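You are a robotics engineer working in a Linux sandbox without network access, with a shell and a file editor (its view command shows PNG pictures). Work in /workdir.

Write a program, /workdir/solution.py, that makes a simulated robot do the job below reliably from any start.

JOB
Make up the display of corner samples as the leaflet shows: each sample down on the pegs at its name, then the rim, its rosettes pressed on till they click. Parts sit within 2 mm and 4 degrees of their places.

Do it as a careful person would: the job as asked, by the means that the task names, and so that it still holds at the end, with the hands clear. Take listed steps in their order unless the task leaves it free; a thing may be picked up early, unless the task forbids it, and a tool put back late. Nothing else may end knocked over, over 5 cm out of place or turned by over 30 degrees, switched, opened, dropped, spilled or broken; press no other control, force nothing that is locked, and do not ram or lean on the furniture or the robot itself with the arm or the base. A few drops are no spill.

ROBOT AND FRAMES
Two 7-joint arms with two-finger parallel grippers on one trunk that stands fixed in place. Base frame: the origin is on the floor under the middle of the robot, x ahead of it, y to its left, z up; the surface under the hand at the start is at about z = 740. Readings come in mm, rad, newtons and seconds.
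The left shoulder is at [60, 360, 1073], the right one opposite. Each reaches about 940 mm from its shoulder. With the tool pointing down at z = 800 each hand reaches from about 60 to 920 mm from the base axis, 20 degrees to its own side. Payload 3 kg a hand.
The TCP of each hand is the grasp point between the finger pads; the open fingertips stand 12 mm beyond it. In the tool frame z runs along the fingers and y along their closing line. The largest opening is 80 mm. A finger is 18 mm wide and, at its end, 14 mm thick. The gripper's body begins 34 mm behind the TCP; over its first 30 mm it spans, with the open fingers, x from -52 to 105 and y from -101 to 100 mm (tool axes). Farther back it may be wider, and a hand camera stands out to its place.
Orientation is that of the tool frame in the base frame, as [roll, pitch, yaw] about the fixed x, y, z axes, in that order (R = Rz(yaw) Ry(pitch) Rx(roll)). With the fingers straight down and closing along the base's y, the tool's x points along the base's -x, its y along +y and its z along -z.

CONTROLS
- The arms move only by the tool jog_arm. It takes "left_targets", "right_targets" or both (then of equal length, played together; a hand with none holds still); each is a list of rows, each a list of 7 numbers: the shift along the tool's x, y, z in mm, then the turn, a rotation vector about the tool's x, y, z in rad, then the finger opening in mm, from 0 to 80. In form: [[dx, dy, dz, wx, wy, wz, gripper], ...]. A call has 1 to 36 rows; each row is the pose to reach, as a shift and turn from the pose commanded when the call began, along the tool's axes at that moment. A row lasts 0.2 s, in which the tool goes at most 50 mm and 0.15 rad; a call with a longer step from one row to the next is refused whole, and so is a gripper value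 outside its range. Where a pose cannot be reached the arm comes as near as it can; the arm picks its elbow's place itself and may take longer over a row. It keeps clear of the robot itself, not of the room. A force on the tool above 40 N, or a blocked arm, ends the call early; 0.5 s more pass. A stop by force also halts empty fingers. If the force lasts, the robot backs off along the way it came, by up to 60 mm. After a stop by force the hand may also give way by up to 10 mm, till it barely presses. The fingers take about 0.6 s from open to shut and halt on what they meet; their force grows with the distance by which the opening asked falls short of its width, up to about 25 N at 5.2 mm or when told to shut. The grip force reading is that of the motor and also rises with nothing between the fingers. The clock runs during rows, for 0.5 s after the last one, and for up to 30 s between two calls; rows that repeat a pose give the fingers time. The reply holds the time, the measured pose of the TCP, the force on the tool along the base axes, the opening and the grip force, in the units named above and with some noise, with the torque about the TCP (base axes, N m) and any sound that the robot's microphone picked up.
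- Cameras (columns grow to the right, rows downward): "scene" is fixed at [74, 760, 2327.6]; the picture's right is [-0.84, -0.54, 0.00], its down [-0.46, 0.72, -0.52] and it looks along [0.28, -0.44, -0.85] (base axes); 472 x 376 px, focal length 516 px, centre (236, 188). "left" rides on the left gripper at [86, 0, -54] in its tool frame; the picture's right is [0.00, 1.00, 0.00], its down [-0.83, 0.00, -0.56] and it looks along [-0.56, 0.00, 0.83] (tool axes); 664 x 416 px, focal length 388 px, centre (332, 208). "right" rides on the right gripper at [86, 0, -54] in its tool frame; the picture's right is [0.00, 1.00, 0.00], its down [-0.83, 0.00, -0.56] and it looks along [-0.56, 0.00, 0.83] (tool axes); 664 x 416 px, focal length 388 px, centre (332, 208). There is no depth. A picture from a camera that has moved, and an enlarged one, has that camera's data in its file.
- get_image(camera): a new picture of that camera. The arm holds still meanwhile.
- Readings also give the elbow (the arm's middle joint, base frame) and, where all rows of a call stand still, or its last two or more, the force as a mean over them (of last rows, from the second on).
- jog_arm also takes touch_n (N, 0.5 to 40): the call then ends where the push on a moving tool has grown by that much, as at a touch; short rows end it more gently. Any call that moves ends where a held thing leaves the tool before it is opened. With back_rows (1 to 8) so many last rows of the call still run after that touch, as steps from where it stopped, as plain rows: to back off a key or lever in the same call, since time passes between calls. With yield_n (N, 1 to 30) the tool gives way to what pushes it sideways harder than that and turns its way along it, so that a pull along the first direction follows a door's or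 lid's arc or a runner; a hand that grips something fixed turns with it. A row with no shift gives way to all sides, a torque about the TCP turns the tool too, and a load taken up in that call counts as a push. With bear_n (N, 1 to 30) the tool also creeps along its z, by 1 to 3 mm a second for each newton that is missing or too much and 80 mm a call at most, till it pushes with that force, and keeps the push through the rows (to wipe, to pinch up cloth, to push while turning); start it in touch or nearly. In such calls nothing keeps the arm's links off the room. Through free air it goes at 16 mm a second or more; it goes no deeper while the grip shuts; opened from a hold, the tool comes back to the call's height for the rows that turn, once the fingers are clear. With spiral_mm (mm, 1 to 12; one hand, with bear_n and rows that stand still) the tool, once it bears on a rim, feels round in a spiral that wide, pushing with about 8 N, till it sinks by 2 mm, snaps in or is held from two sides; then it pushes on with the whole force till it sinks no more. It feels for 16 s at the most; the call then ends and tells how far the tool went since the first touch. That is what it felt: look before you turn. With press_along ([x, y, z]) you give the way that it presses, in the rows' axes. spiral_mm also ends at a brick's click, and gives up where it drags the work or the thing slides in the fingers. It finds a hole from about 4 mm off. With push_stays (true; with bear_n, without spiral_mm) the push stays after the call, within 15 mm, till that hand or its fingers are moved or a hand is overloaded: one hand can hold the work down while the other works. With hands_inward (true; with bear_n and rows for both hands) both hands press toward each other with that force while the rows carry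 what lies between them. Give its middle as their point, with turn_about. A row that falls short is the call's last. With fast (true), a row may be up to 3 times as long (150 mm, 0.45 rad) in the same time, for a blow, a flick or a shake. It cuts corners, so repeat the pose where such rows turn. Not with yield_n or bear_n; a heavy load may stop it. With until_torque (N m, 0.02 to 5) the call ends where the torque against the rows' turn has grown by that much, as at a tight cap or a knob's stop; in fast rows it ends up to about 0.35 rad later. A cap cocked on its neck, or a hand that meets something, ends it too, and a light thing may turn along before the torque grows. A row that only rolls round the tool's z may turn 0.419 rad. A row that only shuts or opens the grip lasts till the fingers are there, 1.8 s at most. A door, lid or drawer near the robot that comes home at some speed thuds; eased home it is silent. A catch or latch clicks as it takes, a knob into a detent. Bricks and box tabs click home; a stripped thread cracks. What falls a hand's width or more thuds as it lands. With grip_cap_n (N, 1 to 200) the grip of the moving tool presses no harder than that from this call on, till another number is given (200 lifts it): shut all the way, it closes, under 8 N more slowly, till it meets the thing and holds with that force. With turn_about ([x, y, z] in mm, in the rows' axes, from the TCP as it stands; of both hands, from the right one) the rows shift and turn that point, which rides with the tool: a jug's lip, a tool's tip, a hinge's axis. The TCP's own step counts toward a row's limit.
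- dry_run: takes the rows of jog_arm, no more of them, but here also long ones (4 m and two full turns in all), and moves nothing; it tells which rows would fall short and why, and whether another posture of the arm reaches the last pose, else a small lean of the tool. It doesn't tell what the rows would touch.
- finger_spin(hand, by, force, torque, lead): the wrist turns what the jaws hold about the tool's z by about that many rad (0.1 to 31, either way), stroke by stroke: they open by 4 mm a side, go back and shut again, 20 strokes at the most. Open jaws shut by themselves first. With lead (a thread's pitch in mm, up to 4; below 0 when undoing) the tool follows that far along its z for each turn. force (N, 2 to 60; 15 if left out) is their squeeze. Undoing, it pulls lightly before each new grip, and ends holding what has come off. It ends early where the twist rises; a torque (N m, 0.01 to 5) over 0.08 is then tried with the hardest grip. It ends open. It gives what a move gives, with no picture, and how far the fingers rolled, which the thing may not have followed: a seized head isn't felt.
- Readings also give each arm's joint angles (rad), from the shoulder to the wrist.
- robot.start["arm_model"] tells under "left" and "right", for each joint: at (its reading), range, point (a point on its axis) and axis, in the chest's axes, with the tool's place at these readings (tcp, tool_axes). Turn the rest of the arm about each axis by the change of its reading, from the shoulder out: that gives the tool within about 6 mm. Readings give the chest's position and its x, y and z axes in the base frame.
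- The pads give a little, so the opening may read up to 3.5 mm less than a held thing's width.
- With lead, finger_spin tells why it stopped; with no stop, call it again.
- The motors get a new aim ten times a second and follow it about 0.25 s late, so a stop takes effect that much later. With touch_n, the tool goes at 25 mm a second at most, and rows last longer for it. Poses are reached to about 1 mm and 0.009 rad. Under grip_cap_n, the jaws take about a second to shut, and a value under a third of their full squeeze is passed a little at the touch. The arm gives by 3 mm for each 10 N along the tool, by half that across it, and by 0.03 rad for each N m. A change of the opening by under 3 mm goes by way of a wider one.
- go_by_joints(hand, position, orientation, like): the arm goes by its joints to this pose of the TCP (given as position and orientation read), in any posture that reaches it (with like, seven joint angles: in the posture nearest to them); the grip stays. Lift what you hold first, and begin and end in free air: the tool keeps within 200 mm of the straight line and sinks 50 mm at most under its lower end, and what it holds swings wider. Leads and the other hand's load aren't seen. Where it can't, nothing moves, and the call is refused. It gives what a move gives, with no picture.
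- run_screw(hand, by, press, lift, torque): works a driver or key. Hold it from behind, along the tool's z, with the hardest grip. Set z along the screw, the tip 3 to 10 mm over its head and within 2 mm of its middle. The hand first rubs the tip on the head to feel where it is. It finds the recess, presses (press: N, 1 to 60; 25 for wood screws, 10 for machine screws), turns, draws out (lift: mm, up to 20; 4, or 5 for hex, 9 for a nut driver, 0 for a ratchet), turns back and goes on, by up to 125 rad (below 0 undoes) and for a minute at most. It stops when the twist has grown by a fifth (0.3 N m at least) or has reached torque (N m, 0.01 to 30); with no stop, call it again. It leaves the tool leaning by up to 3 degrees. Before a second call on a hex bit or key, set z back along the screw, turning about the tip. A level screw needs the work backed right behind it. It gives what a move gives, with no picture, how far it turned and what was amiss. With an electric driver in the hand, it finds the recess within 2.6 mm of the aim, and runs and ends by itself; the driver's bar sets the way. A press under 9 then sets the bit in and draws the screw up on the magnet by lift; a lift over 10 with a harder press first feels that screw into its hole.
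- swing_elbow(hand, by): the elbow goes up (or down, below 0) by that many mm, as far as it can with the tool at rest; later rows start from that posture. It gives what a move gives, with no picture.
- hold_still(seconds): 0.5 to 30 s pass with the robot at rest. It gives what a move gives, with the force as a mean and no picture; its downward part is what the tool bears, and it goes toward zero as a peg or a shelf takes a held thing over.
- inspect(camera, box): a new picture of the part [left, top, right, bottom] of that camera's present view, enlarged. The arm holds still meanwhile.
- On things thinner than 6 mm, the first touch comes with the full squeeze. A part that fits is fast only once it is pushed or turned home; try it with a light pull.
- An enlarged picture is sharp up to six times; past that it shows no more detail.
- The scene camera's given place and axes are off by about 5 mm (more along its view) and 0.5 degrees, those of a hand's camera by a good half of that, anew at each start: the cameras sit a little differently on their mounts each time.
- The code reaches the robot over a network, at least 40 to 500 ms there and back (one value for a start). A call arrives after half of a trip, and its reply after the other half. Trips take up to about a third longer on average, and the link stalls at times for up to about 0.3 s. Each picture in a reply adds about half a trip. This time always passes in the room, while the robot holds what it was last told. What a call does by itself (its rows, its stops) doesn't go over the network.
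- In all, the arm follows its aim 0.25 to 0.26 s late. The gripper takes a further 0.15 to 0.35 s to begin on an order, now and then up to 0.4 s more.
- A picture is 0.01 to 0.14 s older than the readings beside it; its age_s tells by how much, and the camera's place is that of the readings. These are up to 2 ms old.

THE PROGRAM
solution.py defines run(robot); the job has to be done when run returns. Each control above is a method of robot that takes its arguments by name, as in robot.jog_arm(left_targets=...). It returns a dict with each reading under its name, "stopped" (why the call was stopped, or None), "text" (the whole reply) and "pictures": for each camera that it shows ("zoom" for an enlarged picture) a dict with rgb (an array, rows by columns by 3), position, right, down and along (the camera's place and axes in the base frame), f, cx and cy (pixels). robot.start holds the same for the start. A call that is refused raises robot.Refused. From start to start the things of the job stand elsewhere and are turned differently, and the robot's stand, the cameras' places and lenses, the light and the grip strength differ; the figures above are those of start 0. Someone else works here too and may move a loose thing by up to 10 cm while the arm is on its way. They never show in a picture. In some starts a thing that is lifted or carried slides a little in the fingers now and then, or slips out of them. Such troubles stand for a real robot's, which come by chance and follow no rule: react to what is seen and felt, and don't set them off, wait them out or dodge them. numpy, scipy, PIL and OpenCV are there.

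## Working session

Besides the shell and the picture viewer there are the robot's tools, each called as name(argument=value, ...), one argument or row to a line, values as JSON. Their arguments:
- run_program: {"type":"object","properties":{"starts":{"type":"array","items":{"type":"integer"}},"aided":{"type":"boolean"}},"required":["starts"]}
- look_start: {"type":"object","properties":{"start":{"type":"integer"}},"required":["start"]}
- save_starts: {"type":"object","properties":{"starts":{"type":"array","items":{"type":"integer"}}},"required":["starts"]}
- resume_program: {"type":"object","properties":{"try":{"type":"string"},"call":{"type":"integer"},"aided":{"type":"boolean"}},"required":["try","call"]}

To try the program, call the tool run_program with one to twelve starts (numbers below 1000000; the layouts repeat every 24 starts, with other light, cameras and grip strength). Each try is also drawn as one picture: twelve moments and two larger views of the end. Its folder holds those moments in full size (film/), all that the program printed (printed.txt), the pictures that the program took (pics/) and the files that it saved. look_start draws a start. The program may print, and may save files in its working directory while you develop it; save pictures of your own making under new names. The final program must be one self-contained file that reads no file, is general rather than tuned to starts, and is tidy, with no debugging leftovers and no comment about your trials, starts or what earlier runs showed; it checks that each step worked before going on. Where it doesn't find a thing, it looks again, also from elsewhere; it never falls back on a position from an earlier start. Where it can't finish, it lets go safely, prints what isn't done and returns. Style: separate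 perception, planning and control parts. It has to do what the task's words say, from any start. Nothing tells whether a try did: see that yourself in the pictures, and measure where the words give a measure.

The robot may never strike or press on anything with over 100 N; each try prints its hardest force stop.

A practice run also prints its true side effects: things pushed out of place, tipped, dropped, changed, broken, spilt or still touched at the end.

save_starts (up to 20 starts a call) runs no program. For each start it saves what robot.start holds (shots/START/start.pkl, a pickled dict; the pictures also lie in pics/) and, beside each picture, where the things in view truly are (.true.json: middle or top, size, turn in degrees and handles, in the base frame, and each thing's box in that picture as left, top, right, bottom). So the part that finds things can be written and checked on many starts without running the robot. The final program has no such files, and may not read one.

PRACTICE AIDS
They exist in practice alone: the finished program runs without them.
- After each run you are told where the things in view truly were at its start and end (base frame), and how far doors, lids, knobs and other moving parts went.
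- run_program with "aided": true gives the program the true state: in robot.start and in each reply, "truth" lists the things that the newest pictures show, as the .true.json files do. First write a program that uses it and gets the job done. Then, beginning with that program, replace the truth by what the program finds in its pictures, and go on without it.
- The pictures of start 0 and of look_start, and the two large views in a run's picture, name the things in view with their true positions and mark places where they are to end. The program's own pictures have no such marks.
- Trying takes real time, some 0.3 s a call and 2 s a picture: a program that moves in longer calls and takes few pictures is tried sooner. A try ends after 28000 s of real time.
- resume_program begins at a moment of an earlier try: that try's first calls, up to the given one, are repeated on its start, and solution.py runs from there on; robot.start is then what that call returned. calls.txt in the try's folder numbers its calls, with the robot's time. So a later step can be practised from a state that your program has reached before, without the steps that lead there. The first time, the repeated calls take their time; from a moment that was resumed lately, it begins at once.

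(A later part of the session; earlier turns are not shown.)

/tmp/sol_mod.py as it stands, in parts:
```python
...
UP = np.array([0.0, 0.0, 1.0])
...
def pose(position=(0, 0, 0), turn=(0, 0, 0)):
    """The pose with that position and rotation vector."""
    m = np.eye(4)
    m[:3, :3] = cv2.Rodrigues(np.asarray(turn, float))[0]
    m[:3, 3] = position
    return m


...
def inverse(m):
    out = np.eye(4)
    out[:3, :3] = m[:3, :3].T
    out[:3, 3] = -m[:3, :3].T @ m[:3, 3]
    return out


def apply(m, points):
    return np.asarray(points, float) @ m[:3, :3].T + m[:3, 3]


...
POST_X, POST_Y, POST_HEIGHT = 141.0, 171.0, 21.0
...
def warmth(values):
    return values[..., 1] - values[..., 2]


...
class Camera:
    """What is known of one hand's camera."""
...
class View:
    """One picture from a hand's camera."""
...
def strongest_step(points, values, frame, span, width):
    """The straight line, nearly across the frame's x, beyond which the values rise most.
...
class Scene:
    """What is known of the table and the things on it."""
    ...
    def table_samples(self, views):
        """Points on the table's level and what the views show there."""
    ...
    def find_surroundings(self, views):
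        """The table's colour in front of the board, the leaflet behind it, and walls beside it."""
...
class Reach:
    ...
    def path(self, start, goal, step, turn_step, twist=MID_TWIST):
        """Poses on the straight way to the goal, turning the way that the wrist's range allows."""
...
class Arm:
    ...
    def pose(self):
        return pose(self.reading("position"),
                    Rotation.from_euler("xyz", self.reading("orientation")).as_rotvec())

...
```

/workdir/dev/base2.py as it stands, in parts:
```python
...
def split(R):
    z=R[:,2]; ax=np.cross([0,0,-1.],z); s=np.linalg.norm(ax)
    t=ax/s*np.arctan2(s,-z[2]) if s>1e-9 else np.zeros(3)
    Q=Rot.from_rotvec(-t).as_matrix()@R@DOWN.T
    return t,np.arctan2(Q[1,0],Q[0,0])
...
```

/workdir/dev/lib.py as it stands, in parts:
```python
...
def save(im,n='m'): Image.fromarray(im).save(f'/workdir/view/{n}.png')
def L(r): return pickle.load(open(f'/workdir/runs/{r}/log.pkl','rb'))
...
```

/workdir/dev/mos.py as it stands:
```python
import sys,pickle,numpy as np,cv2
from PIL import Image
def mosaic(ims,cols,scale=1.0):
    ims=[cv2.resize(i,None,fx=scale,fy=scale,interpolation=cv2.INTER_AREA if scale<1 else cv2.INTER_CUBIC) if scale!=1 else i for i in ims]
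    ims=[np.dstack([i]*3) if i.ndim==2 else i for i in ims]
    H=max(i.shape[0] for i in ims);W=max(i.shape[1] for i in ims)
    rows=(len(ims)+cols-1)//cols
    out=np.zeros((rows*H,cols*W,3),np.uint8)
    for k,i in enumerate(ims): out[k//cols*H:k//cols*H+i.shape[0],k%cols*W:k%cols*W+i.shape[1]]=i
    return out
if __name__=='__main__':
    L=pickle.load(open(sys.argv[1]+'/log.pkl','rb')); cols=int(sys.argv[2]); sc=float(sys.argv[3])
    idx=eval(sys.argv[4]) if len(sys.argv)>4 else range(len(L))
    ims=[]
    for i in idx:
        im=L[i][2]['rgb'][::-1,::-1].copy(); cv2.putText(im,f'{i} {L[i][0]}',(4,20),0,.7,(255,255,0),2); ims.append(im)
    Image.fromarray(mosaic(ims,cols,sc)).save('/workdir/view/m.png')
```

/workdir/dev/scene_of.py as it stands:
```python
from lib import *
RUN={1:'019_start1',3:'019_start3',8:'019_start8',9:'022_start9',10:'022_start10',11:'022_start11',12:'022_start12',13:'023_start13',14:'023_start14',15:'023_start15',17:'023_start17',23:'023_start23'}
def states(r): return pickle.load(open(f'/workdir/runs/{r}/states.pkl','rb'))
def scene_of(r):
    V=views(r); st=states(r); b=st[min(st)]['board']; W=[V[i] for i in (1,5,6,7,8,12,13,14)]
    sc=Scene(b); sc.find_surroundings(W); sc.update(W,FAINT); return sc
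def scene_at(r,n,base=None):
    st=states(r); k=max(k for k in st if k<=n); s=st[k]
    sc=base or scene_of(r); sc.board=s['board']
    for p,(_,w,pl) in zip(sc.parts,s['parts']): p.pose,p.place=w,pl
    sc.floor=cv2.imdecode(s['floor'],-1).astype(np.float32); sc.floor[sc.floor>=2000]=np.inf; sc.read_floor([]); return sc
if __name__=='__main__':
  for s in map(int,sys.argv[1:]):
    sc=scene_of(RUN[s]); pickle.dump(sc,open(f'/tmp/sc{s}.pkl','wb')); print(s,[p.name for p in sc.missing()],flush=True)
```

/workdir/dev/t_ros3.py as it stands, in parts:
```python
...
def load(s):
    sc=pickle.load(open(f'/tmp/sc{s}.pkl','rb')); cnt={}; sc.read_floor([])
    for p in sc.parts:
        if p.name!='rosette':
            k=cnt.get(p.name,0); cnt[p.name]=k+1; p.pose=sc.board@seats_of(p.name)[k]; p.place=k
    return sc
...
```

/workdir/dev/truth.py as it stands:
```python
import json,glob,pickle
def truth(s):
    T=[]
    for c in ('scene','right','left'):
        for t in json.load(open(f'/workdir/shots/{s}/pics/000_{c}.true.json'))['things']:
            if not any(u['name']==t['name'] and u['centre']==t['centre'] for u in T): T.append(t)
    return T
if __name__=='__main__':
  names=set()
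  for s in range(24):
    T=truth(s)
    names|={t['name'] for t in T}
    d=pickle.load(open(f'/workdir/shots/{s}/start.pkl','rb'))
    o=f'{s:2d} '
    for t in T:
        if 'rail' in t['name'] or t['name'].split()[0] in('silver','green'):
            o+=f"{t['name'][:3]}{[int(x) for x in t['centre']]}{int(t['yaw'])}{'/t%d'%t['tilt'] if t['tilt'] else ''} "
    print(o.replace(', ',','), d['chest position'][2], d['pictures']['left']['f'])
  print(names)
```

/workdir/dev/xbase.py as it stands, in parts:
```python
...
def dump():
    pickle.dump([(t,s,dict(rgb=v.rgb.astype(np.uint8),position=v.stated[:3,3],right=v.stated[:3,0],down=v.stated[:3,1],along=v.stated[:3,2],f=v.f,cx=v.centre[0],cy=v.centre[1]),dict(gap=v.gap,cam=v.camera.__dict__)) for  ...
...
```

View /workdir/view/m.png

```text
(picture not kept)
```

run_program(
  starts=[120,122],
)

```text
start 120: the program ran to its end; ended at 1289 s after 709 calls; force stops 0; side effects: none; picture: runs/046_start120/film.png
truly, at the start (base frame, mm): gold corner sample middle [566.0, 212.0, 761.0], turned 137.0 degrees; black corner sample middle [679.0, -346.0, 760.0], turned 135.0 degrees; red corner sample middle [702.0, 216.0, 761.0], turned 137.0 degrees; white corner sample middle [770.0, -346.0, 761.0], turned 135.0 degrees; green corner sample middle [543.0, -346.0, 760.0], turned 135.0 degrees; brown corner sample middle [656.0, 215.0, 761.0], turned 137.0 degrees; blue corner sample middle [634.0, -346.0, 761.0], turned 135.0 degrees; silver corner sample middle [520.0, 210.0, 761.0], turned 137.0 degrees; orange corner sample middle [588.0, -346.0, 760.0], turned 135.0 degrees; purple corner sample middle [747.0, 218.0, 761.0], turned 137.0 degrees; beige corner sample middle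 [725.0, -346.0, 760.0], turned 135.0 degrees; pink corner sample middle [611.0, 213.0, 761.0], turned 137.0 degrees; short rim rail middle [654.0, 310.0, 758.0], turned 2.0 degrees; long rim rail middle [680.0, -441.0, 758.0], turned 0.0 degrees; short rim rail middle [653.0, 358.0, 758.0], turned 2.0 degrees; long rim rail middle [680.0, -489.0, 758.0], turned 0.0 degrees
truly, at the end (base frame, mm): gold corner sample middle [720.0, 23.0, 764.0], turned -135.0 degrees; black corner sample middle [720.0, -22.0, 763.0], turned -135.0 degrees; red corner sample middle [719.0, -68.0, 764.0], turned -135.0 degrees; white corner sample middle [720.0, -114.0, 764.0], turned -135.0 degrees; green corner sample middle [720.0, -159.0, 763.0], turned -135.0 degrees; brown corner sample middle [719.0, -204.0, 764.0], turned -135.0 degrees; blue corner sample middle [589.0, 24.0, 764.0], turned -135.0 degrees; silver corner sample middle [589.0, -22.0, 764.0], turned -135.0 degrees; orange corner sample middle [589.0, -67.0, 763.0], turned -135.0 degrees; purple corner sample middle [589.0, -113.0, 764.0], turned -135.0 degrees; beige corner sample middle [589.0, -159.0, 763.0], turned -135.0 degrees; pink corner sample middle [589.0, -204.0, 764.0], turned -135.0 degrees; short rim rail middle [655.0, 106.0, 761.0], turned 0.0 degrees; long rim rail middle [796.0, -66.0, 761.0], turned 90.0 degrees; short rim rail middle [654.0, -237.0, 761.0], turned 180.0 degrees; long rim rail middle [514.0, -66.0, 761.0], turned 90.0 degrees
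  return _methods._mean(a, axis=axis, dtype=dtype,
  ret = ret.dtype.type(ret / rcount)
Setback: the white sample is not where it was.
Setback: the white sample is not where it was.
Setback: the white sample is not where it was.
Setback: the white sample is not where it was.
Setback: the white sample is not where it was.
The display is made up.

start 122: the program ran to its end; ended at 899 s after 500 calls; force stops 10, the hardest at 53 N; side effects: none; picture: runs/046_start122/film.png
truly, at the start (base frame, mm): gold corner sample middle [565.0, 336.0, 761.0], turned 133.0 degrees; black corner sample middle [690.0, -252.0, 760.0], turned 135.0 degrees; red corner sample middle [702.0, 330.0, 761.0], turned 133.0 degrees; white corner sample middle [781.0, -252.0, 761.0], turned 135.0 degrees; green corner sample middle [553.0, -252.0, 760.0], turned 135.0 degrees; brown corner sample middle [656.0, 332.0, 761.0], turned 133.0 degrees; blue corner sample middle [644.0, -252.0, 761.0], turned 135.0 degrees; silver corner sample middle [520.0, 338.0, 761.0], turned 133.0 degrees; orange corner sample middle [599.0, -252.0, 760.0], turned 135.0 degrees; purple corner sample middle [747.0, 328.0, 761.0], turned 133.0 degrees; beige corner sample middle [735.0, -252.0, 760.0], turned 135.0 degrees; pink corner sample middle [611.0, 334.0, 761.0], turned 133.0 degrees; short rim rail middle [662.0, 427.0, 758.0], turned -2.0 degrees; long rim rail middle [691.0, -347.0, 758.0], turned 0.0 degrees; short rim rail middle [680.0, 518.0, 747.0], turned -177.0 degrees; long rim rail middle [734.0, -477.0, 747.0], turned 21.0 degrees
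truly, at the end (base frame, mm): gold corner sample middle [718.0, 127.0, 764.0], turned -137.0 degrees; black corner sample middle [716.0, 82.0, 763.0], turned -137.0 degrees; red corner sample middle [714.0, 37.0, 764.0], turned -137.0 degrees; white corner sample middle [712.0, -9.0, 764.0], turned -138.0 degrees; green corner sample middle [710.0, -54.0, 763.0], turned -138.0 degrees; brown corner sample middle [708.0, -100.0, 764.0], turned -138.0 degrees; blue corner sample middle [587.0, 133.0, 764.0], turned -138.0 degrees; silver corner sample middle [585.0, 88.0, 764.0], turned -138.0 degrees; orange corner sample middle [583.0, 42.0, 763.0], turned -138.0 degrees; purple corner sample middle [581.0, -3.0, 764.0], turned -138.0 degrees; beige corner sample middle [579.0, -49.0, 763.0], turned -138.0 degrees; pink corner sample middle [577.0, -94.0, 764.0], turned -138.0 degrees; short rim rail middle [656.0, 212.0, 761.0], turned -3.0 degrees; long rim rail middle [691.0, -347.0, 758.0], turned 0.0 degrees; short rim rail middle [641.0, -129.0, 761.0], turned 177.0 degrees; long rim rail middle [734.0, -477.0, 747.0], turned 21.0 degrees
Setback: the pink sample is not where it was.
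Setback: the right arm was stopped: stopped (right hand): the force on the tool passed its limit at 40 N (the readings are from after the stop); the commanded pose is now the measured one.
Setback: the right arm was stopped: stopped (right hand): the force on the tool passed its limit at 50 N (the readings are from after the stop); the commanded pose is now the measured one.
Setback: the right arm was stopped: stopped (right hand): the force on the tool passed its limit at 49 N (the readings are from after the stop); the commanded pose is now the measured one.
Setback: the right arm was stopped: stopped (right hand): the force on the tool passed its limit at 40 N (the readings are from after the stop); the commanded pose is now the measured one.
Setback: the right arm was stopped: stopped (right hand): the force on the tool passed its limit at 40 N (the readings are from after the stop); the commanded pose is now the measured one.
Setback: the right arm was stopped: stopped (right hand): the force on the tool passed its limit at 44 N (the readings are from after the stop); the commanded pose is now the measured one.
Setback: the right arm was stopped: stopped (right hand): the force on the tool passed its limit at 40 N (the readings are from after the stop); the commanded pose is now the measured one.
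Setback: the right arm was stopped: stopped (right hand): the force on the tool passed its limit at 53 N (the readings are from after the stop); the commanded pose is now the measured one.
Setback: the right arm was stopped: stopped (right hand): the force on the tool passed its limit at 43 N (the readings are from after the stop); the commanded pose is now the measured one.
Setback: the right arm was stopped: stopped (right hand): the force on the tool passed its limit at 40 N (the readings are from after the stop); the commanded pose is now the measured one.
Stop: a long rail could not be seated.
Not done: a long rail, a long rail, a rosette, a rosette, a rosette, a rosette.
```

```bash
cd /workdir && grep "passed its limit" runs/046_start122/moves.txt | sed -E 's/stopped.*measured one//' | cut -c1-150 | head -4; cat > dev/t_wall.py <<'EOF'
from lib import *
from scene_of import states
import os
def wide(r):
    lg=L(r)[:15]; V=[]
    for t,s,p,x in lg:
        if 'jpg' in p: p['rgb']=cv2.imdecode(p['jpg'],1)
        V.append(View(p,Camera(**x['cam']),x['gap']))
    st=states(r); return st[min(st)]['board'],V
def walls(sc):
    x=int(sc.board[0,3]-sc.grid.low[0]); t=sc.fixed[x]>=sc.TALL; y=sc.grid.low[1]+np.arange(len(t))-sc.board[1,3]
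    return [int(y[t&(y<0)].max()) if (t&(y<0)).any() else None,int(y[t&(y>0)].min()) if (t&(y>0)).any() else None]
RUNS=[r for r in sorted(os.listdir('/workdir/runs')) if r[:3]>='026' and os.path.exists(f'/workdir/runs/{r}/states.pkl') and os.path.exists(f'/workdir/runs/{r}/log.pkl')]
if __name__=='__main__':
    ims=[]
    for r in sys.argv[1:]:
        b,V=wide(r); W=[V[i] for i in (1,5,6,7,8,12,13,14)]; sc=Scene(b); sc.find_surroundings(W); print(r,walls(sc),sc.table_colour)
        ims+=[np.uint8(V[i].rgb) for i in (6,7)]
    save(np.vstack([np.hstack(ims[k:k+2]) for k in range(0,len(ims),2)]))
EOF
dev/py t_wall.py 046_start122 046_start120
```

```text
489 874.6 go_by_joints  ('right', [608.5, -484.6, 867.5], [-0.157, 0.372, -0.026, 2.135, -0.33, 0.709, -0.962], [0.8, 3.9, 1.2], 12.7) 
491 878.3 go_by_joints  ('right', [603.1, -485.4, 864.7], [-0.133, 0.347, -0.052, 2.201, -0.473, 0.611, -0.995], [-0.9, 1.5, 1.0], 39.9) 
492 880.7 go_by_joints  ('right', [613.5, -494.3, 867.2], [-0.161, 0.417, -0.021, 2.047, -0.339, 0.827, -0.658], [0.7, 1.7, 0.4], 39.9) 
493 882.9 go_by_joints  ('right', [611.4, -494.1, 866.3], [-0.192, 0.407, 0.0, 2.066, -0.304, 0.801, -0.735], [0.6, -0.5, 0.1], 39.9) 
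046_start122 [None, None] [ 0.06 -0.14 -0.08]
046_start120 [-601, None] [-0.01 -0.1  -0.11]
numpy/_core/fromnumeric.py:3860: RuntimeWarning: Mean of empty slice.
  return _methods._mean(a, axis=axis, dtype=dtype,
numpy/_core/_methods.py:144: RuntimeWarning: invalid value encountered in divide
  ret = ret.dtype.type(ret / rcount)
```

View /workdir/view/m.png

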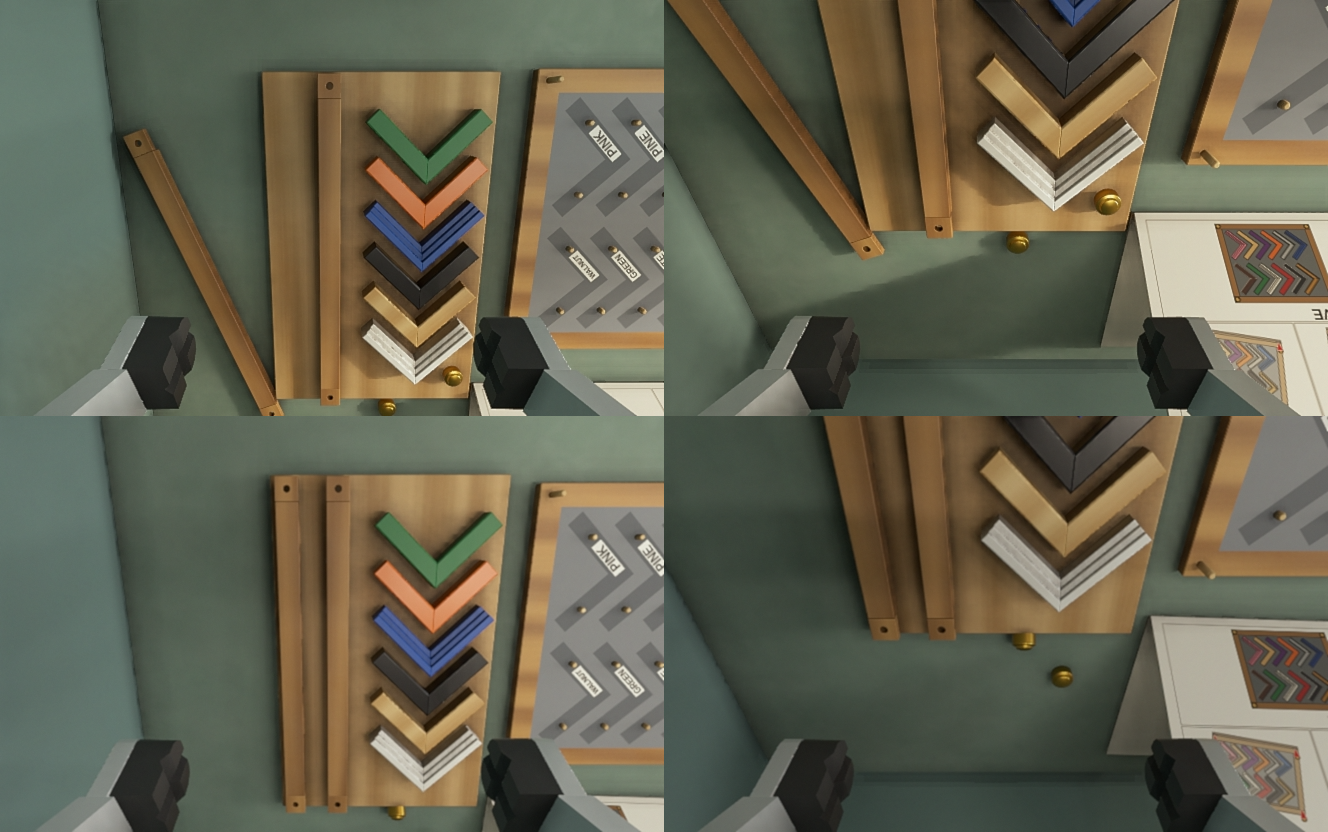

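```bash
cd /workdir && cat > dev/t_wall2.py <<'EOF'
from t_wall import *
import warnings; warnings.simplefilter('ignore')
seen={}
for r in RUNS: seen[r.split('_')[1]]=r
k=int(sys.argv[1]); out={}
for r in list(seen.values())[k::2]:
    try:
        b,V=wide(r); W=[V[i] for i in (1,5,6,7,8,12,13,14)]
    except Exception: continue
    sc=Scene(b); points,values=sc.table_samples(W); x,y,_=apply(inverse(b),points).T
    values=values-np.median(values[(x<-165)&(x>-260)&(abs(y)<250)],axis=0)
    keep=abs(y)>340; out[r]=(b,points[keep].astype('f'),values[keep].astype('f'))
pickle.dump(out,open(f'/tmp/wall{k}.pkl','wb'))
EOF
(dev/py t_wall2.py 0 & dev/py t_wall2.py 1; wait); cat > dev/t_wall3.py <<'EOF'
from lib import *
import warnings; warnings.simplefilter('ignore')
D={**pickle.load(open('/tmp/wall0.pkl','rb')),**pickle.load(open('/tmp/wall1.pkl','rb'))}
for r,(b,points,values) in sorted(D.items()):
    x,y,_=apply(inverse(b),points).T; plain=(np.abs(values[:,1:]).max(1)<.15)&(x<POST_X+100); line=r[4:].replace('start','')
    for side in (-1,1):
        o=plain&(side*y>2*POST_Y); fr=b@pose(turn=side*np.pi/2*UP); line+=' |'
        for f,w in ((values[o,0],8),(-warmth(values[o]),20),(values[o,0]-2*warmth(values[o]),8)):
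            rise,foot=strongest_step(points[o],f,fr,(450,750),w)
            line+=f' {rise:.2f}@{abs((inverse(b)@foot)[1,3]):.0f}' if foot is not None else ' -'
        if foot is not None:
            be=apply(inverse(foot),points)[:,0]; m=(be>0)&(be<20); line+=f' w{np.median(warmth(values[m])):.2f} p{plain[m].sum()/max((x[m]<POST_X+100).sum(),1):.1f}'
    print(line.replace('0.','.'))
EOF
dev/py t_wall3.py
```

```text
9 | .33@602 .06@600 .43@602 w-.16 p1.0 | .08@453 .02@465 .09@459 w-.04 p.9
11 | .21@504 .01@455 .20@504 w-.02 p.0 | - - -
0 | .28@603 .09@600 .43@601 w-.14 p1.0 | .11@604 .04@732 .13@608 w.21 p.2
12 | .21@604 .09@601 .32@602 w-.11 p1.0 | .22@471 .04@618 .26@472 w.16 p.5
27 | .19@732 .07@599 .27@601 w-.09 p1.0 | .20@603 .03@736 .19@603 w.33 p.1
41 | .33@602 .07@600 .45@602 w-.12 p1.0 | .11@469 .03@619 .15@607 w.26 p.0
24 | .28@602 .07@601 .39@601 w-.07 p1.0 | .07@608 .03@743 .12@609 w.22 p.2
40 | .21@604 .09@601 .34@602 w-.11 p1.0 | .11@603 .03@619 .19@607 w.29 p.0
42 | .25@603 .10@600 .41@602 w-.14 p1.0 | .06@606 .03@616 .11@605 w.42 p.0
44 | .33@602 .07@600 .44@602 w-.10 p1.0 | .38@463 .03@728 .45@464 w.41 p.3
48 | .26@603 .07@600 .38@602 w-.11 p1.0 | .13@604 .04@611 .18@604 w.32 p.0
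49 | .29@602 .09@599 .43@601 w-.14 p1.0 | .11@604 .02@619 .19@608 w.24 p.0
57 | .29@602 .10@599 .46@601 w-.16 p1.0 | .09@606 .02@733 .11@608 w.18 p.2
68 | .21@461 .09@602 .34@603 w-.13 p1.0 | .29@464 .05@740 .36@465 w.38 p.3
26 | .22@605 .08@600 .34@602 w-.11 p1.0 | .26@470 .04@743 .32@470 w.47 p.4
28 | .33@602 .08@601 .46@602 w-.12 p1.0 | .12@477 .05@738 .13@736 w.09 p.9
29 | .33@603 .08@600 .45@601 w-.12 p1.0 | .07@604 .04@619 .18@608 w.24 p.0
30 | .39@480 .06@601 .50@480 w.66 p.4 | .41@458 .04@459 .51@458 w.50 p.3
32 | .21@603 .11@600 .38@601 w-.16 p1.0 | .09@607 .03@733 .07@498 w.01 p.7
46 | .38@602 .08@600 .52@602 w-.12 p1.0 | .43@481 .05@736 .51@481 w.44 p.4
73 | .28@603 .09@600 .41@601 w-.14 p1.0 | .07@607 .03@739 .08@474 w-.01 p.9
34 | .37@602 .10@600 .52@601 w-.17 p1.0 | .46@497 .04@728 .52@497 w.51 p.3
36 | .30@602 .06@601 .40@602 w-.04 p1.0 | .21@471 .04@604 .26@471 w.21 p.5
37 | .29@602 .09@599 .43@601 w-.14 p1.0 | .19@477 .04@741 .21@477 w-.01 p.5
38 | .23@604 .09@601 .37@602 w-.13 p1.0 | .11@606 .03@627 .14@608 w.32 p.1
39 | .32@603 .05@601 .39@603 w-.04 p1.0 | .10@721 .04@722 .17@721 w.07 p1.0
43 | .34@602 .07@600 .46@602 w-.07 p1.0 | .21@740 .03@740 .25@740 w.03 p1.0
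45 | .32@602 .09@599 .45@602 w-.14 p1.0 | .17@449 .04@620 .29@608 w.35 p.0
47 | .21@509 .10@600 .36@603 w-.14 p1.0 | .10@606 .03@618 .17@608 w.28 p.0
55 | .28@602 .09@601 .43@602 w-.13 p1.0 | .33@491 .03@738 .40@491 w.55 p.3
105 | .29@602 .06@601 .39@602 w-.08 p1.0 | .03@483 .03@619 .10@607 w.29 p.1
120 | .28@603 .09@600 .42@601 w-.14 p1.0 | .08@607 .03@739 .07@606 w.22 p.2
122 | .36@602 .08@599 .47@601 w-.01 p1.0 | .36@469 .05@610 .46@469 w.47 p.4
```

```bash
cd /workdir; ls; wc -l src/*.py; ls runs | tail -30
```

```text
__pycache__
dev
pics
runs
shots
solution.py
src
start0
view
   107 src/00_head.py
   269 src/10_kit.py
   258 src/20_fit.py
   135 src/25_board.py
   220 src/30_find.py
   372 src/35_scene.py
   161 src/40_reach.py
   475 src/45_plan.py
   137 src/50_arm.py
   481 src/60_job.py
  2615 total
041_start47
041_start55
042_start100
042_start101
042_start102
042_start103
042_start104
042_start105
042_start106
042_start107
042_start108
042_start109
042_start110
042_start111
043_start105
044_start105
045_start112
045_start113
045_start114
045_start115
045_start116
045_start117
045_start118
045_start119
045_start120
045_start121
045_start122
045_start123
046_start120
046_start122
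```

```bash
cd /workdir; cat src/35_scene.py
```

```text
# ======================================================================================
# Perception: the scene
# ======================================================================================

@dataclass(eq=False)
class Part:
    name: str
    pose: np.ndarray = None      # None while its place is unknown
    place: int = None            # which of its places on the board it sits in

    @property
    def shape(self):
        return SHAPES[self.name]

    @property
    def middle(self):
        return apply(self.pose, self.shape.middle)

    def distance(self, points):
        """From its top to the nearest of these points."""
        return cdist(points, apply(self.pose, self.shape.skin)).min()

    def corners(self, margin=0.0):
        return [apply(self.pose, box_corners(b, margin)) for b in self.shape.boxes]


def title(part):
    return {"sample": f"the {part.name} sample", "rosette": "a rosette"}.get(kind_of(part.name), f"a {part.name} rail")


def on_other_levels(shape, where, view, levels):
    """The flat poses on those levels at which the view would show the shape in the same spot."""
    top = apply(where, shape.middle * [1, 1, 1.5])
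    ray = (top - view.eye) / (top - view.eye)[2]
    flat = pose(top, yaw_of(where) * UP) @ pose(-shape.middle * [1, 1, 1.5])
    return [pose(ray * (z - flat[2, 3])) @ flat for z in levels]


def name_sightings(wanted, found, most_misfit):
    """Gives each wanted part the sighting that suits it, no two in the same spot."""
    kept = []
    for names in sorted(found, key=lambda names: min(cost for _, cost in names.values())):
        name = min(names, key=lambda n: names[n][1])
        shape, where = SHAPES[name], names[name][0]
        if all(covered_share(shape, where, *other[:2]) < 0.3 for other in kept):
            kept.append((shape, where, names))
    costs = np.array([[names.get(part.name, (None, 0))[1] for *_, names in kept] for part in wanted])
    for i, j in zip(*linear_sum_assignment(np.minimum(costs, 0).reshape(len(wanted), len(kept)))):
        if costs[i, j] < most_misfit:
            wanted[i].pose = kept[j][2][wanted[i].name][0]


def strongest_step(points, values, frame, span, width):
    """The straight line, nearly across the frame's x, beyond which the values rise most.

    Gives the rise, and a frame on the line whose x points beyond it.
    """
    best = (0.0, None)
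    edges = np.arange(span[0] - width, span[1] + width + 1)
    for angle in np.arange(-8, 8.1, 0.5) * DEG:
        turned = frame @ pose(turn=angle * UP)
        x = (points - turned[:3, 3]) @ turned[:3, 0]
        count, total = (np.r_[0, np.histogram(x, edges, weights=w)[0].cumsum()] for w in (None, values))
        means = (total[width:] - total[:-width]) / (count[width:] - count[:-width] + 30 * width)
        rise = means[width:] - means[:-width]
        if rise.max() > best[0]:
            best = (rise.max(), turned @ pose((span[0] + rise.argmax(), 0, 0)))
    return best


class Scene:
    """What is known of the table and the things on it."""

    TALL = 1500.0

    def __init__(self, board):
        self.board = board
        self.table = board[2, 3] - BOARD_THICKNESS
        self.parts = [Part(name) for name in KIT]
        self.grid = Grid(board[:2, 3] - (560, 800), board[:2, 3] + (420, 800), 1.0)
        self.floor = np.full(self.grid.shape, np.inf, np.float32)   # lowest height seen, over the table
        self.ground = np.full(self.grid.shape, self.table + TRAY_HEIGHT, np.float32)
        self.fixed = np.zeros(self.grid.shape, np.float32)          # leaflet and walls
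        self.fluff = np.zeros(self.grid.shape, np.float32)          # cloth that gives way
        self.leaflet = self.table_colour = None

    def known(self, without=()):
        return [part for part in self.parts if part.pose is not None and part not in without]

    def missing(self):
        return [part for part in self.parts if part.pose is None]

    def hulls_round(self, name, where, without=()):
        """The hulls of the parts that lie near enough to hide some of this one."""
        own = apply(where, SHAPES[name].skin[::5])
        return [planes for part in self.known(without) if part.distance(own) < 48
                for planes in world_hulls(part.shape, part.pose)]

    def beyond_board(self, point):
        return (np.abs(apply(inverse(self.board), point)[:2]) - BOARD.boxes[0, 3:5]).max()

    def levels_at(self, point):
        """The heights at which something may lie flat there."""
        beyond = self.beyond_board(point)
        on_board = [self.board[2, 3] + h for h in (0, PEG_HEIGHT, RAIL_HEIGHT, 20)] if beyond < 10 else []
        return on_board + ([self.table, self.table + TRAY_HEIGHT] if beyond > -10 else [])

    def lies_evenly(self, shape, where, without):
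        """Whether the table or a tray has been seen all round that pose, and no other part lies there."""
        rim = np.vstack([surface_points([b * [1, 1, 0, 1, 1, 0] + [0, 0, 0, 5, 5, 0]], 5) for b in shape.boxes])
        floor = self.floor[tuple(self.cells(apply(where, rim)))]
        floor = floor[np.isfinite(floor)]
        return (tilt_of(where) < 0.01 and len(floor) > len(rim) / 5
                and np.mean(abs(self.table + floor - where[2, 3]) < 2) > 0.9
                and not any(covered_share(shape, where, part.shape, part.pose) for part in self.known(without)))

    # ---- the board

    def seat(self, name, place):
        return self.board @ seats_of(name)[place]

    def free_places(self, name):
        return sorted(set(range(len(seats_of(name)))) - {part.place for part in self.parts if part.name == name})

    def follow_board(self, views, point, hulls=()):
        """Measures the board again round the point, for it lies loose. Gives how it has moved.

        A change no larger than the pictures' error counts for little.
        """
        seated = [part for part in self.parts if part.place is not None]
        shape = assembly([(BOARD, np.eye(4)), (SLAB, np.eye(4))]
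                         + [(part.shape, seats_of(part.name)[part.place]) for part in seated
                            if any(view.sees(apply(part.pose, part.shape.skin)).any() for view in views)])
        frame = pose(point)
        fit = fit_shape(shape, self.board, views, [3, 3, 0, 0, 0, 0.008], hulls, frame)
        if fit.quality < 0.55:
            wider = fit_shape(shape, self.board, views, [14, 14, 0, 0, 0, 0.05], hulls, frame)
            fit = wider if wider.quality > fit.quality + 0.08 else fit
        if fit.quality < 0.45 or fit.seen < 250:
            return np.eye(4)
        change = inverse(frame) @ fit.pose @ inverse(self.board) @ frame
        change = np.r_[change[:2, 3], 0, yaw_of(change)]
        change = frame @ flat_pose(*change * soften(np.linalg.norm(change * [1, 1, 0, 100]), 1.3)) @ inverse(frame)
        self.board = change @ self.board
        for part in seated:
            part.pose = self.seat(part.name, part.place)
        return change

    # ---- the parts

    def check(self, part, where, views):
        """The fit of the part close round that pose. None where the views show no such part there."""
        hulls = self.hulls_round(part.name, where, [part])
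        turn = 0 if part.name == "rosette" else 2.5 / part.shape.points[:, 0].max()
        fit = fit_shape(part.shape, where, views, [3, 3, 0, 0, 0, turn], hulls)
        colour = skin_colour(part.shape, fit.pose, views, hulls)
        there = fit.quality > LEAST_QUALITY - 0.1 and colour is not None
        return fit if there and colour_miss(part.name, colour) < MOST_MISS else None

    def refit(self, part, views, slack):
        """Measures a loose part again. Tells whether it is still there, and is what it was taken for.

        It takes two views to tell on which level it lies.
        """
        showing = best_views(part.shape, part.pose, views)
        if not showing:
            return False
        levels = sorted(self.levels_at(part.middle), key=lambda z: abs(z - part.pose[2, 3]))
        guesses = [part.pose] * int(tilt_of(part.pose) > 0.02)
        guesses += on_other_levels(part.shape, part.pose, showing[0], levels[:3 if showing[1:] else 1])
        alike = {other.name: other for other in self.parts
                 if other.place is None and kind_of(other.name) == kind_of(part.name)}
        misfits = self.misfits(sorted(alike), guesses, views, slack, [part])
        if not misfits:
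            return False
        name = min(misfits, key=lambda name: misfits[name][1] - NAME_DOUBT * (name == part.name))
        where, cost = misfits[name]
        if name == part.name:
            part.pose = where
        elif cost < CLEAR:
            part.pose, alike[name].pose = None, where
        return name == part.name

    def update(self, views, most_misfit=CLEAR):
        """Measures the loose parts in these views, forgets those that are gone, and seeks missing ones."""
        for part in self.known():
            if part.place is not None or part.pose is None:
                continue
            points = apply(part.pose, part.shape.skin)
            showing = [view for view in best_views(part.shape, part.pose, views)
                       if view.sees(points).mean() > 0.7 and np.linalg.norm(view.eye - part.middle) < 450]
            if showing and not self.refit(part, showing, 4.0):
                part.pose = None
        self.search(views, most_misfit)
        self.read_floor(views)

    def in_line(self, name, where, share, without=()):
        """The known parts of the same make that lie in line with that pose, and cover this share of it."""
        make = SLOTS if name in SLOTS else RAIL_LENGTH if name in RAIL_LENGTH else ()
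        return [part for part in self.known(without) if part.name in make
                and abs(np.sin(yaw_of(where) - yaw_of(part.pose))) < 0.25
                and covered_share(SHAPES[name], where, part.shape, part.pose) > share]

    def is_echo(self, name, where, views, without):
        """Whether the views show a known part so clearly there that no other can lie on it."""
        fits = (self.check(part, part.pose, views) for part in self.in_line(name, where, 0.15, without))
        return any(fit and fit.quality > 0.55 for fit in fits)

    def is_taken(self, kind, where):
        """Whether a known part, the board's own pattern or the leaflet accounts for that outline."""
        shape = SHAPES["black" if kind == "sample" else kind]
        others = [(part.shape, part.pose, 0.3) for part in self.known()
                  if where[2, 3] < part.pose[2, 3] + 12]
        if kind != "rosette":
            others += [(SHAPES[name], self.board @ seat, 0.7)
                       for name in set(KIT) - {"rosette"} for seat in seats_of(name)]
        feet = apply(inverse(self.board) @ where, shape.skin * [1, 1, 0])
        sunk = (feet[:, 2] < -5) & (np.abs(feet[:, :2]) < BOARD.boxes[0, 3:5] - 2).all(1)
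        return (sunk.mean() > 0.1 or self.fixed[tuple(self.cells(feet.mean(0) + self.board[:3, 3]))] > self.table + 5
                or any(covered_share(shape, where, *other[:2]) > other[2] for other in others))

    def misfits(self, names, guesses, views, slack, without=()):
        """Fits one thing. Gives its pose and its misfit under each name that might be its own."""
        shape = SHAPES[names[0]]
        views, hulls = best_views(shape, guesses[0], views), self.hulls_round(names[0], guesses[0], without)
        colour = skin_colour(shape, guesses[0], views, hulls)
        if colour is None:
            return {}
        likeliest = min(names, key=lambda name: colour_miss(name, colour))
        first = resting_fit(likeliest, guesses, views, hulls, slack,
                            lambda where: self.lies_evenly(shape, where, without))
        colour = skin_colour(shape, first.pose, views, hulls)
        if colour is None or first.quality < LEAST_QUALITY - 0.1 or self.is_echo(likeliest, first.pose, views, without):
            return {}
        doubt = LEAN_DOUBT * (tilt_of(first.pose) > 0.01)
        fits = {name: fit_shape(SHAPES[name], first.pose, views, [1, 1, 0, 0, 0, 0.01], hulls)
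                for name in names if colour_miss(name, colour) < MOST_MISS}
        return {name: (fit.pose, colour_miss(name, colour) - 12 * (fit.quality - doubt))
                for name, fit in fits.items() if fit.quality - doubt > LEAST_QUALITY}

    def sightings(self, kind, hints, views, count):
        """The misfits of the things at the best hints, under the names that suit them best."""
        names = sorted({name for name in KIT if kind_of(name) == kind})
        shape, tried, found = SHAPES[names[0]], [], []
        for _, where, view in sorted(hints, key=lambda hint: -hint[0]):
            levels = on_other_levels(shape, raised(where, -1.5 * shape.middle[2]), view,
                                     self.levels_at(apply(where, shape.middle)))
            guesses = [guess for guess in levels if not self.is_taken(kind, guess)]
            if (not guesses or any(self.in_line(names[0], guess, 0.55) for guess in levels)
                    or any(covered_share(shape, where, shape, other) > 0.75 for other in tried)):
                continue
            tried.append(where)
            misfits = self.misfits(names, guesses, views, 6.0)
            least = min((cost for _, cost in misfits.values()), default=0)
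            found.append({name: (place, cost) for name, (place, cost) in misfits.items()
                          if cost < least + NAME_DOUBT and not self.is_taken(kind, place)})
            if len(tried) == count:
                break
        return [names for names in found if names]

    def search(self, views, most_misfit):
        """Looks for the missing parts in these views."""
        z = self.table + 18
        kinds = [kind for kind in (*OUTLINES, "rosette")
                 if any(kind_of(part.name) == kind for part in self.missing())]
        hints = [(*hint, view) for view in views for hint in
                 outline_hints(view, [kind for kind in kinds if kind in OUTLINES], z)
                 + (rosette_hints(view, z) if "rosette" in kinds else [])]
        for group in (["sample"], ["short", "long"], ["rosette"]):
            found = []
            for kind in set(group) & set(kinds):
                own = [(score, where, view) for score, what, where, view in hints if what == kind]
                count = sum(kind_of(part.name) == kind for part in self.missing())
                found += self.sightings(kind, own, views, count + 7)
            wanted = [part for part in self.missing() if kind_of(part.name) in group]
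            name_sightings(wanted, found, most_misfit)

    # ---- the table, the leaflet and the walls

    def cells(self, points):
        index = np.rint(self.grid.index(points)).astype(int)
        return np.moveaxis(np.clip(index, 0, np.array(self.grid.shape) - 1), -1, 0)

    def table_samples(self, views):
        """Points on the table's level and what the views show there."""
        points, values = [], []
        for view in views:
            grid = grid_under(view, self.table, 1.7)
            seen, valid = top_view(view, grid, self.table)
            points.append(grid.points(self.table)[valid])
            values.append(seen[valid])
        return np.vstack(points), np.vstack(values)

    def find_surroundings(self, views):
        """The table's colour in front of the board, the leaflet behind it, and walls beside it."""
        points, values = self.table_samples(views)
        x, y, _ = apply(inverse(self.board), points).T
        self.table_colour = np.median(values[(x < -165) & (x > -260) & (abs(y) < 250)], axis=0)
        values = values - self.table_colour
        cells = self.grid.points(self.table)
        behind = (x > POST_X) & (abs(y) < 2 * POST_Y)
        paper = (values[:, 1:].sum(1) > 0.1) & (warmth(values) < 0.3) & (values[:, 0] > -0.2)
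        middle = behind & (abs(y) < POST_Y)
        rise, foot = strongest_step(points[middle], paper[middle] * 1.0, self.board, (165, 380), 10)
        if rise > 0.25:
            depth, along, _ = apply(inverse(foot), points[behind & paper]).T
            along = along[(depth > 2) & (depth < 10)]
            centre = max(range(-120, 120, 2), key=lambda c: (abs(along - c) < LEAFLET_WIDTH / 2).sum())
            self.leaflet = foot @ pose((0, centre, -BOARD_THICKNESS))
            for spread in ([12, 40, 0, 0, 0, 0.06], [3, 6, 0, 0, 0, 0.02]):
                self.leaflet = fit_shape(LEAFLET, self.leaflet, views, spread).pose
            depth, along, _ = np.moveaxis(apply(inverse(self.leaflet), cells), -1, 0)
            height = np.minimum(depth / np.tan(LEAFLET_LEAN), LEAFLET_HEIGHT * np.cos(LEAFLET_LEAN))
            self.fixed[:] = np.where((depth > 0) & (abs(along) < LEAFLET_WIDTH / 2 + 1),
                                     self.table + height, 0)
        plain = (np.abs(values[:, 1:]).max(1) < 0.15) & (x < POST_X + 100)
        for side in (1, -1):
            outer = plain & (side * y > 2 * POST_Y)
            rise, foot = strongest_step(points[outer], -warmth(values[outer]),
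                                        self.board @ pose(turn=side * np.pi / 2 * UP), (450, 750), 20)
            if rise < 0.02:
                continue
            beyond = apply(inverse(foot), points)[:, 0]
            if np.median(warmth(values[(beyond > 0) & (beyond < 20)])) < -0.02:
                self.fixed[apply(inverse(foot), cells)[..., 0] > 0] = self.TALL
        self.fixed[-1] = self.TALL

    def read_floor(self, views):
        """Notes where the views show bare table, a tray, or something blue that may stand tall.

        A spot is bare if the table shows at it, or behind the point a tray's height above it.
        """
        covers = [corners for part in self.known() for corners in part.corners(2.0)]
        for view in views:
            under = grid_under(view, self.table, 1.0)
            low, high = self.cells(under.low), self.cells(under.low + under.shape)
            window = Grid(self.grid.low + low, self.grid.low + high, 1.0)
            floor = self.floor[low[0]:low[0] + window.shape[0], low[1]:low[1] + window.shape[1]]
            for level in (0, TRAY_HEIGHT - 1):
                values, valid = top_view(view, window, self.table + level, covers)
                values -= self.table_colour
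                bare = (abs(warmth(values) + 0.04) < 0.2) & (abs(values[..., 1:].sum(2)) < 0.14)
                blue = cv2.morphologyEx(np.uint8(warmth(values) < -0.3), cv2.MORPH_OPEN, np.ones((15, 15)))
                height = np.where(cv2.medianBlur(np.uint8(bare), 3), 0, np.where(blue, self.TALL, TRAY_HEIGHT))
                np.minimum(floor, height, out=floor, where=valid, casting="unsafe")
        apart, nearest = distance_transform_edt(np.isinf(self.floor), return_indices=True)
        floor = np.where(apart < 25, self.floor[tuple(nearest)], TRAY_HEIGHT)
        heap = binary_fill_holes(cv2.morphologyEx(np.uint8(floor == self.TALL), cv2.MORPH_CLOSE, np.ones((15, 15))))
        self.fluff = heap * np.minimum(6 + 0.4 * cv2.distanceTransform(np.uint8(heap), cv2.DIST_L2, 5), 40)
        self.ground = np.float32(self.table + np.where(heap, self.fluff, floor))

    def mark_taken(self, shape, where):
        """Notes that something unknown lies under that shape."""
        for b in shape.boxes:
            for layer, base in ((self.floor, 0), (self.ground, self.table)):
                self.grid.fill(layer, apply(where, box_corners(b)), base + TRAY_HEIGHT)

    def heights(self, without=(), firm=False):
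        """The height of the topmost thing at each cell of the grid; firm: of what doesn't give way."""
        heights = self.ground + (0 if firm else self.fluff)
        for part in self.known():
            if part.pose[2, 3] < self.table + 2:
                for corners in part.corners(0.5):
                    self.grid.fill(heights, corners, self.table)
        heights = cv2.morphologyEx(heights, cv2.MORPH_OPEN, np.ones((9, 9)))     # specks are shade
        solids = [apply(self.board, box_corners(b)) for b in BOARD.boxes]
        solids += [corners for part in self.known(without) for corners in part.corners()]
        for corners in sorted(solids, key=lambda corners: corners[:, 2].max()):
            self.grid.fill(heights, corners, corners[:, 2].max())
        return np.maximum(heights, self.fixed)
```

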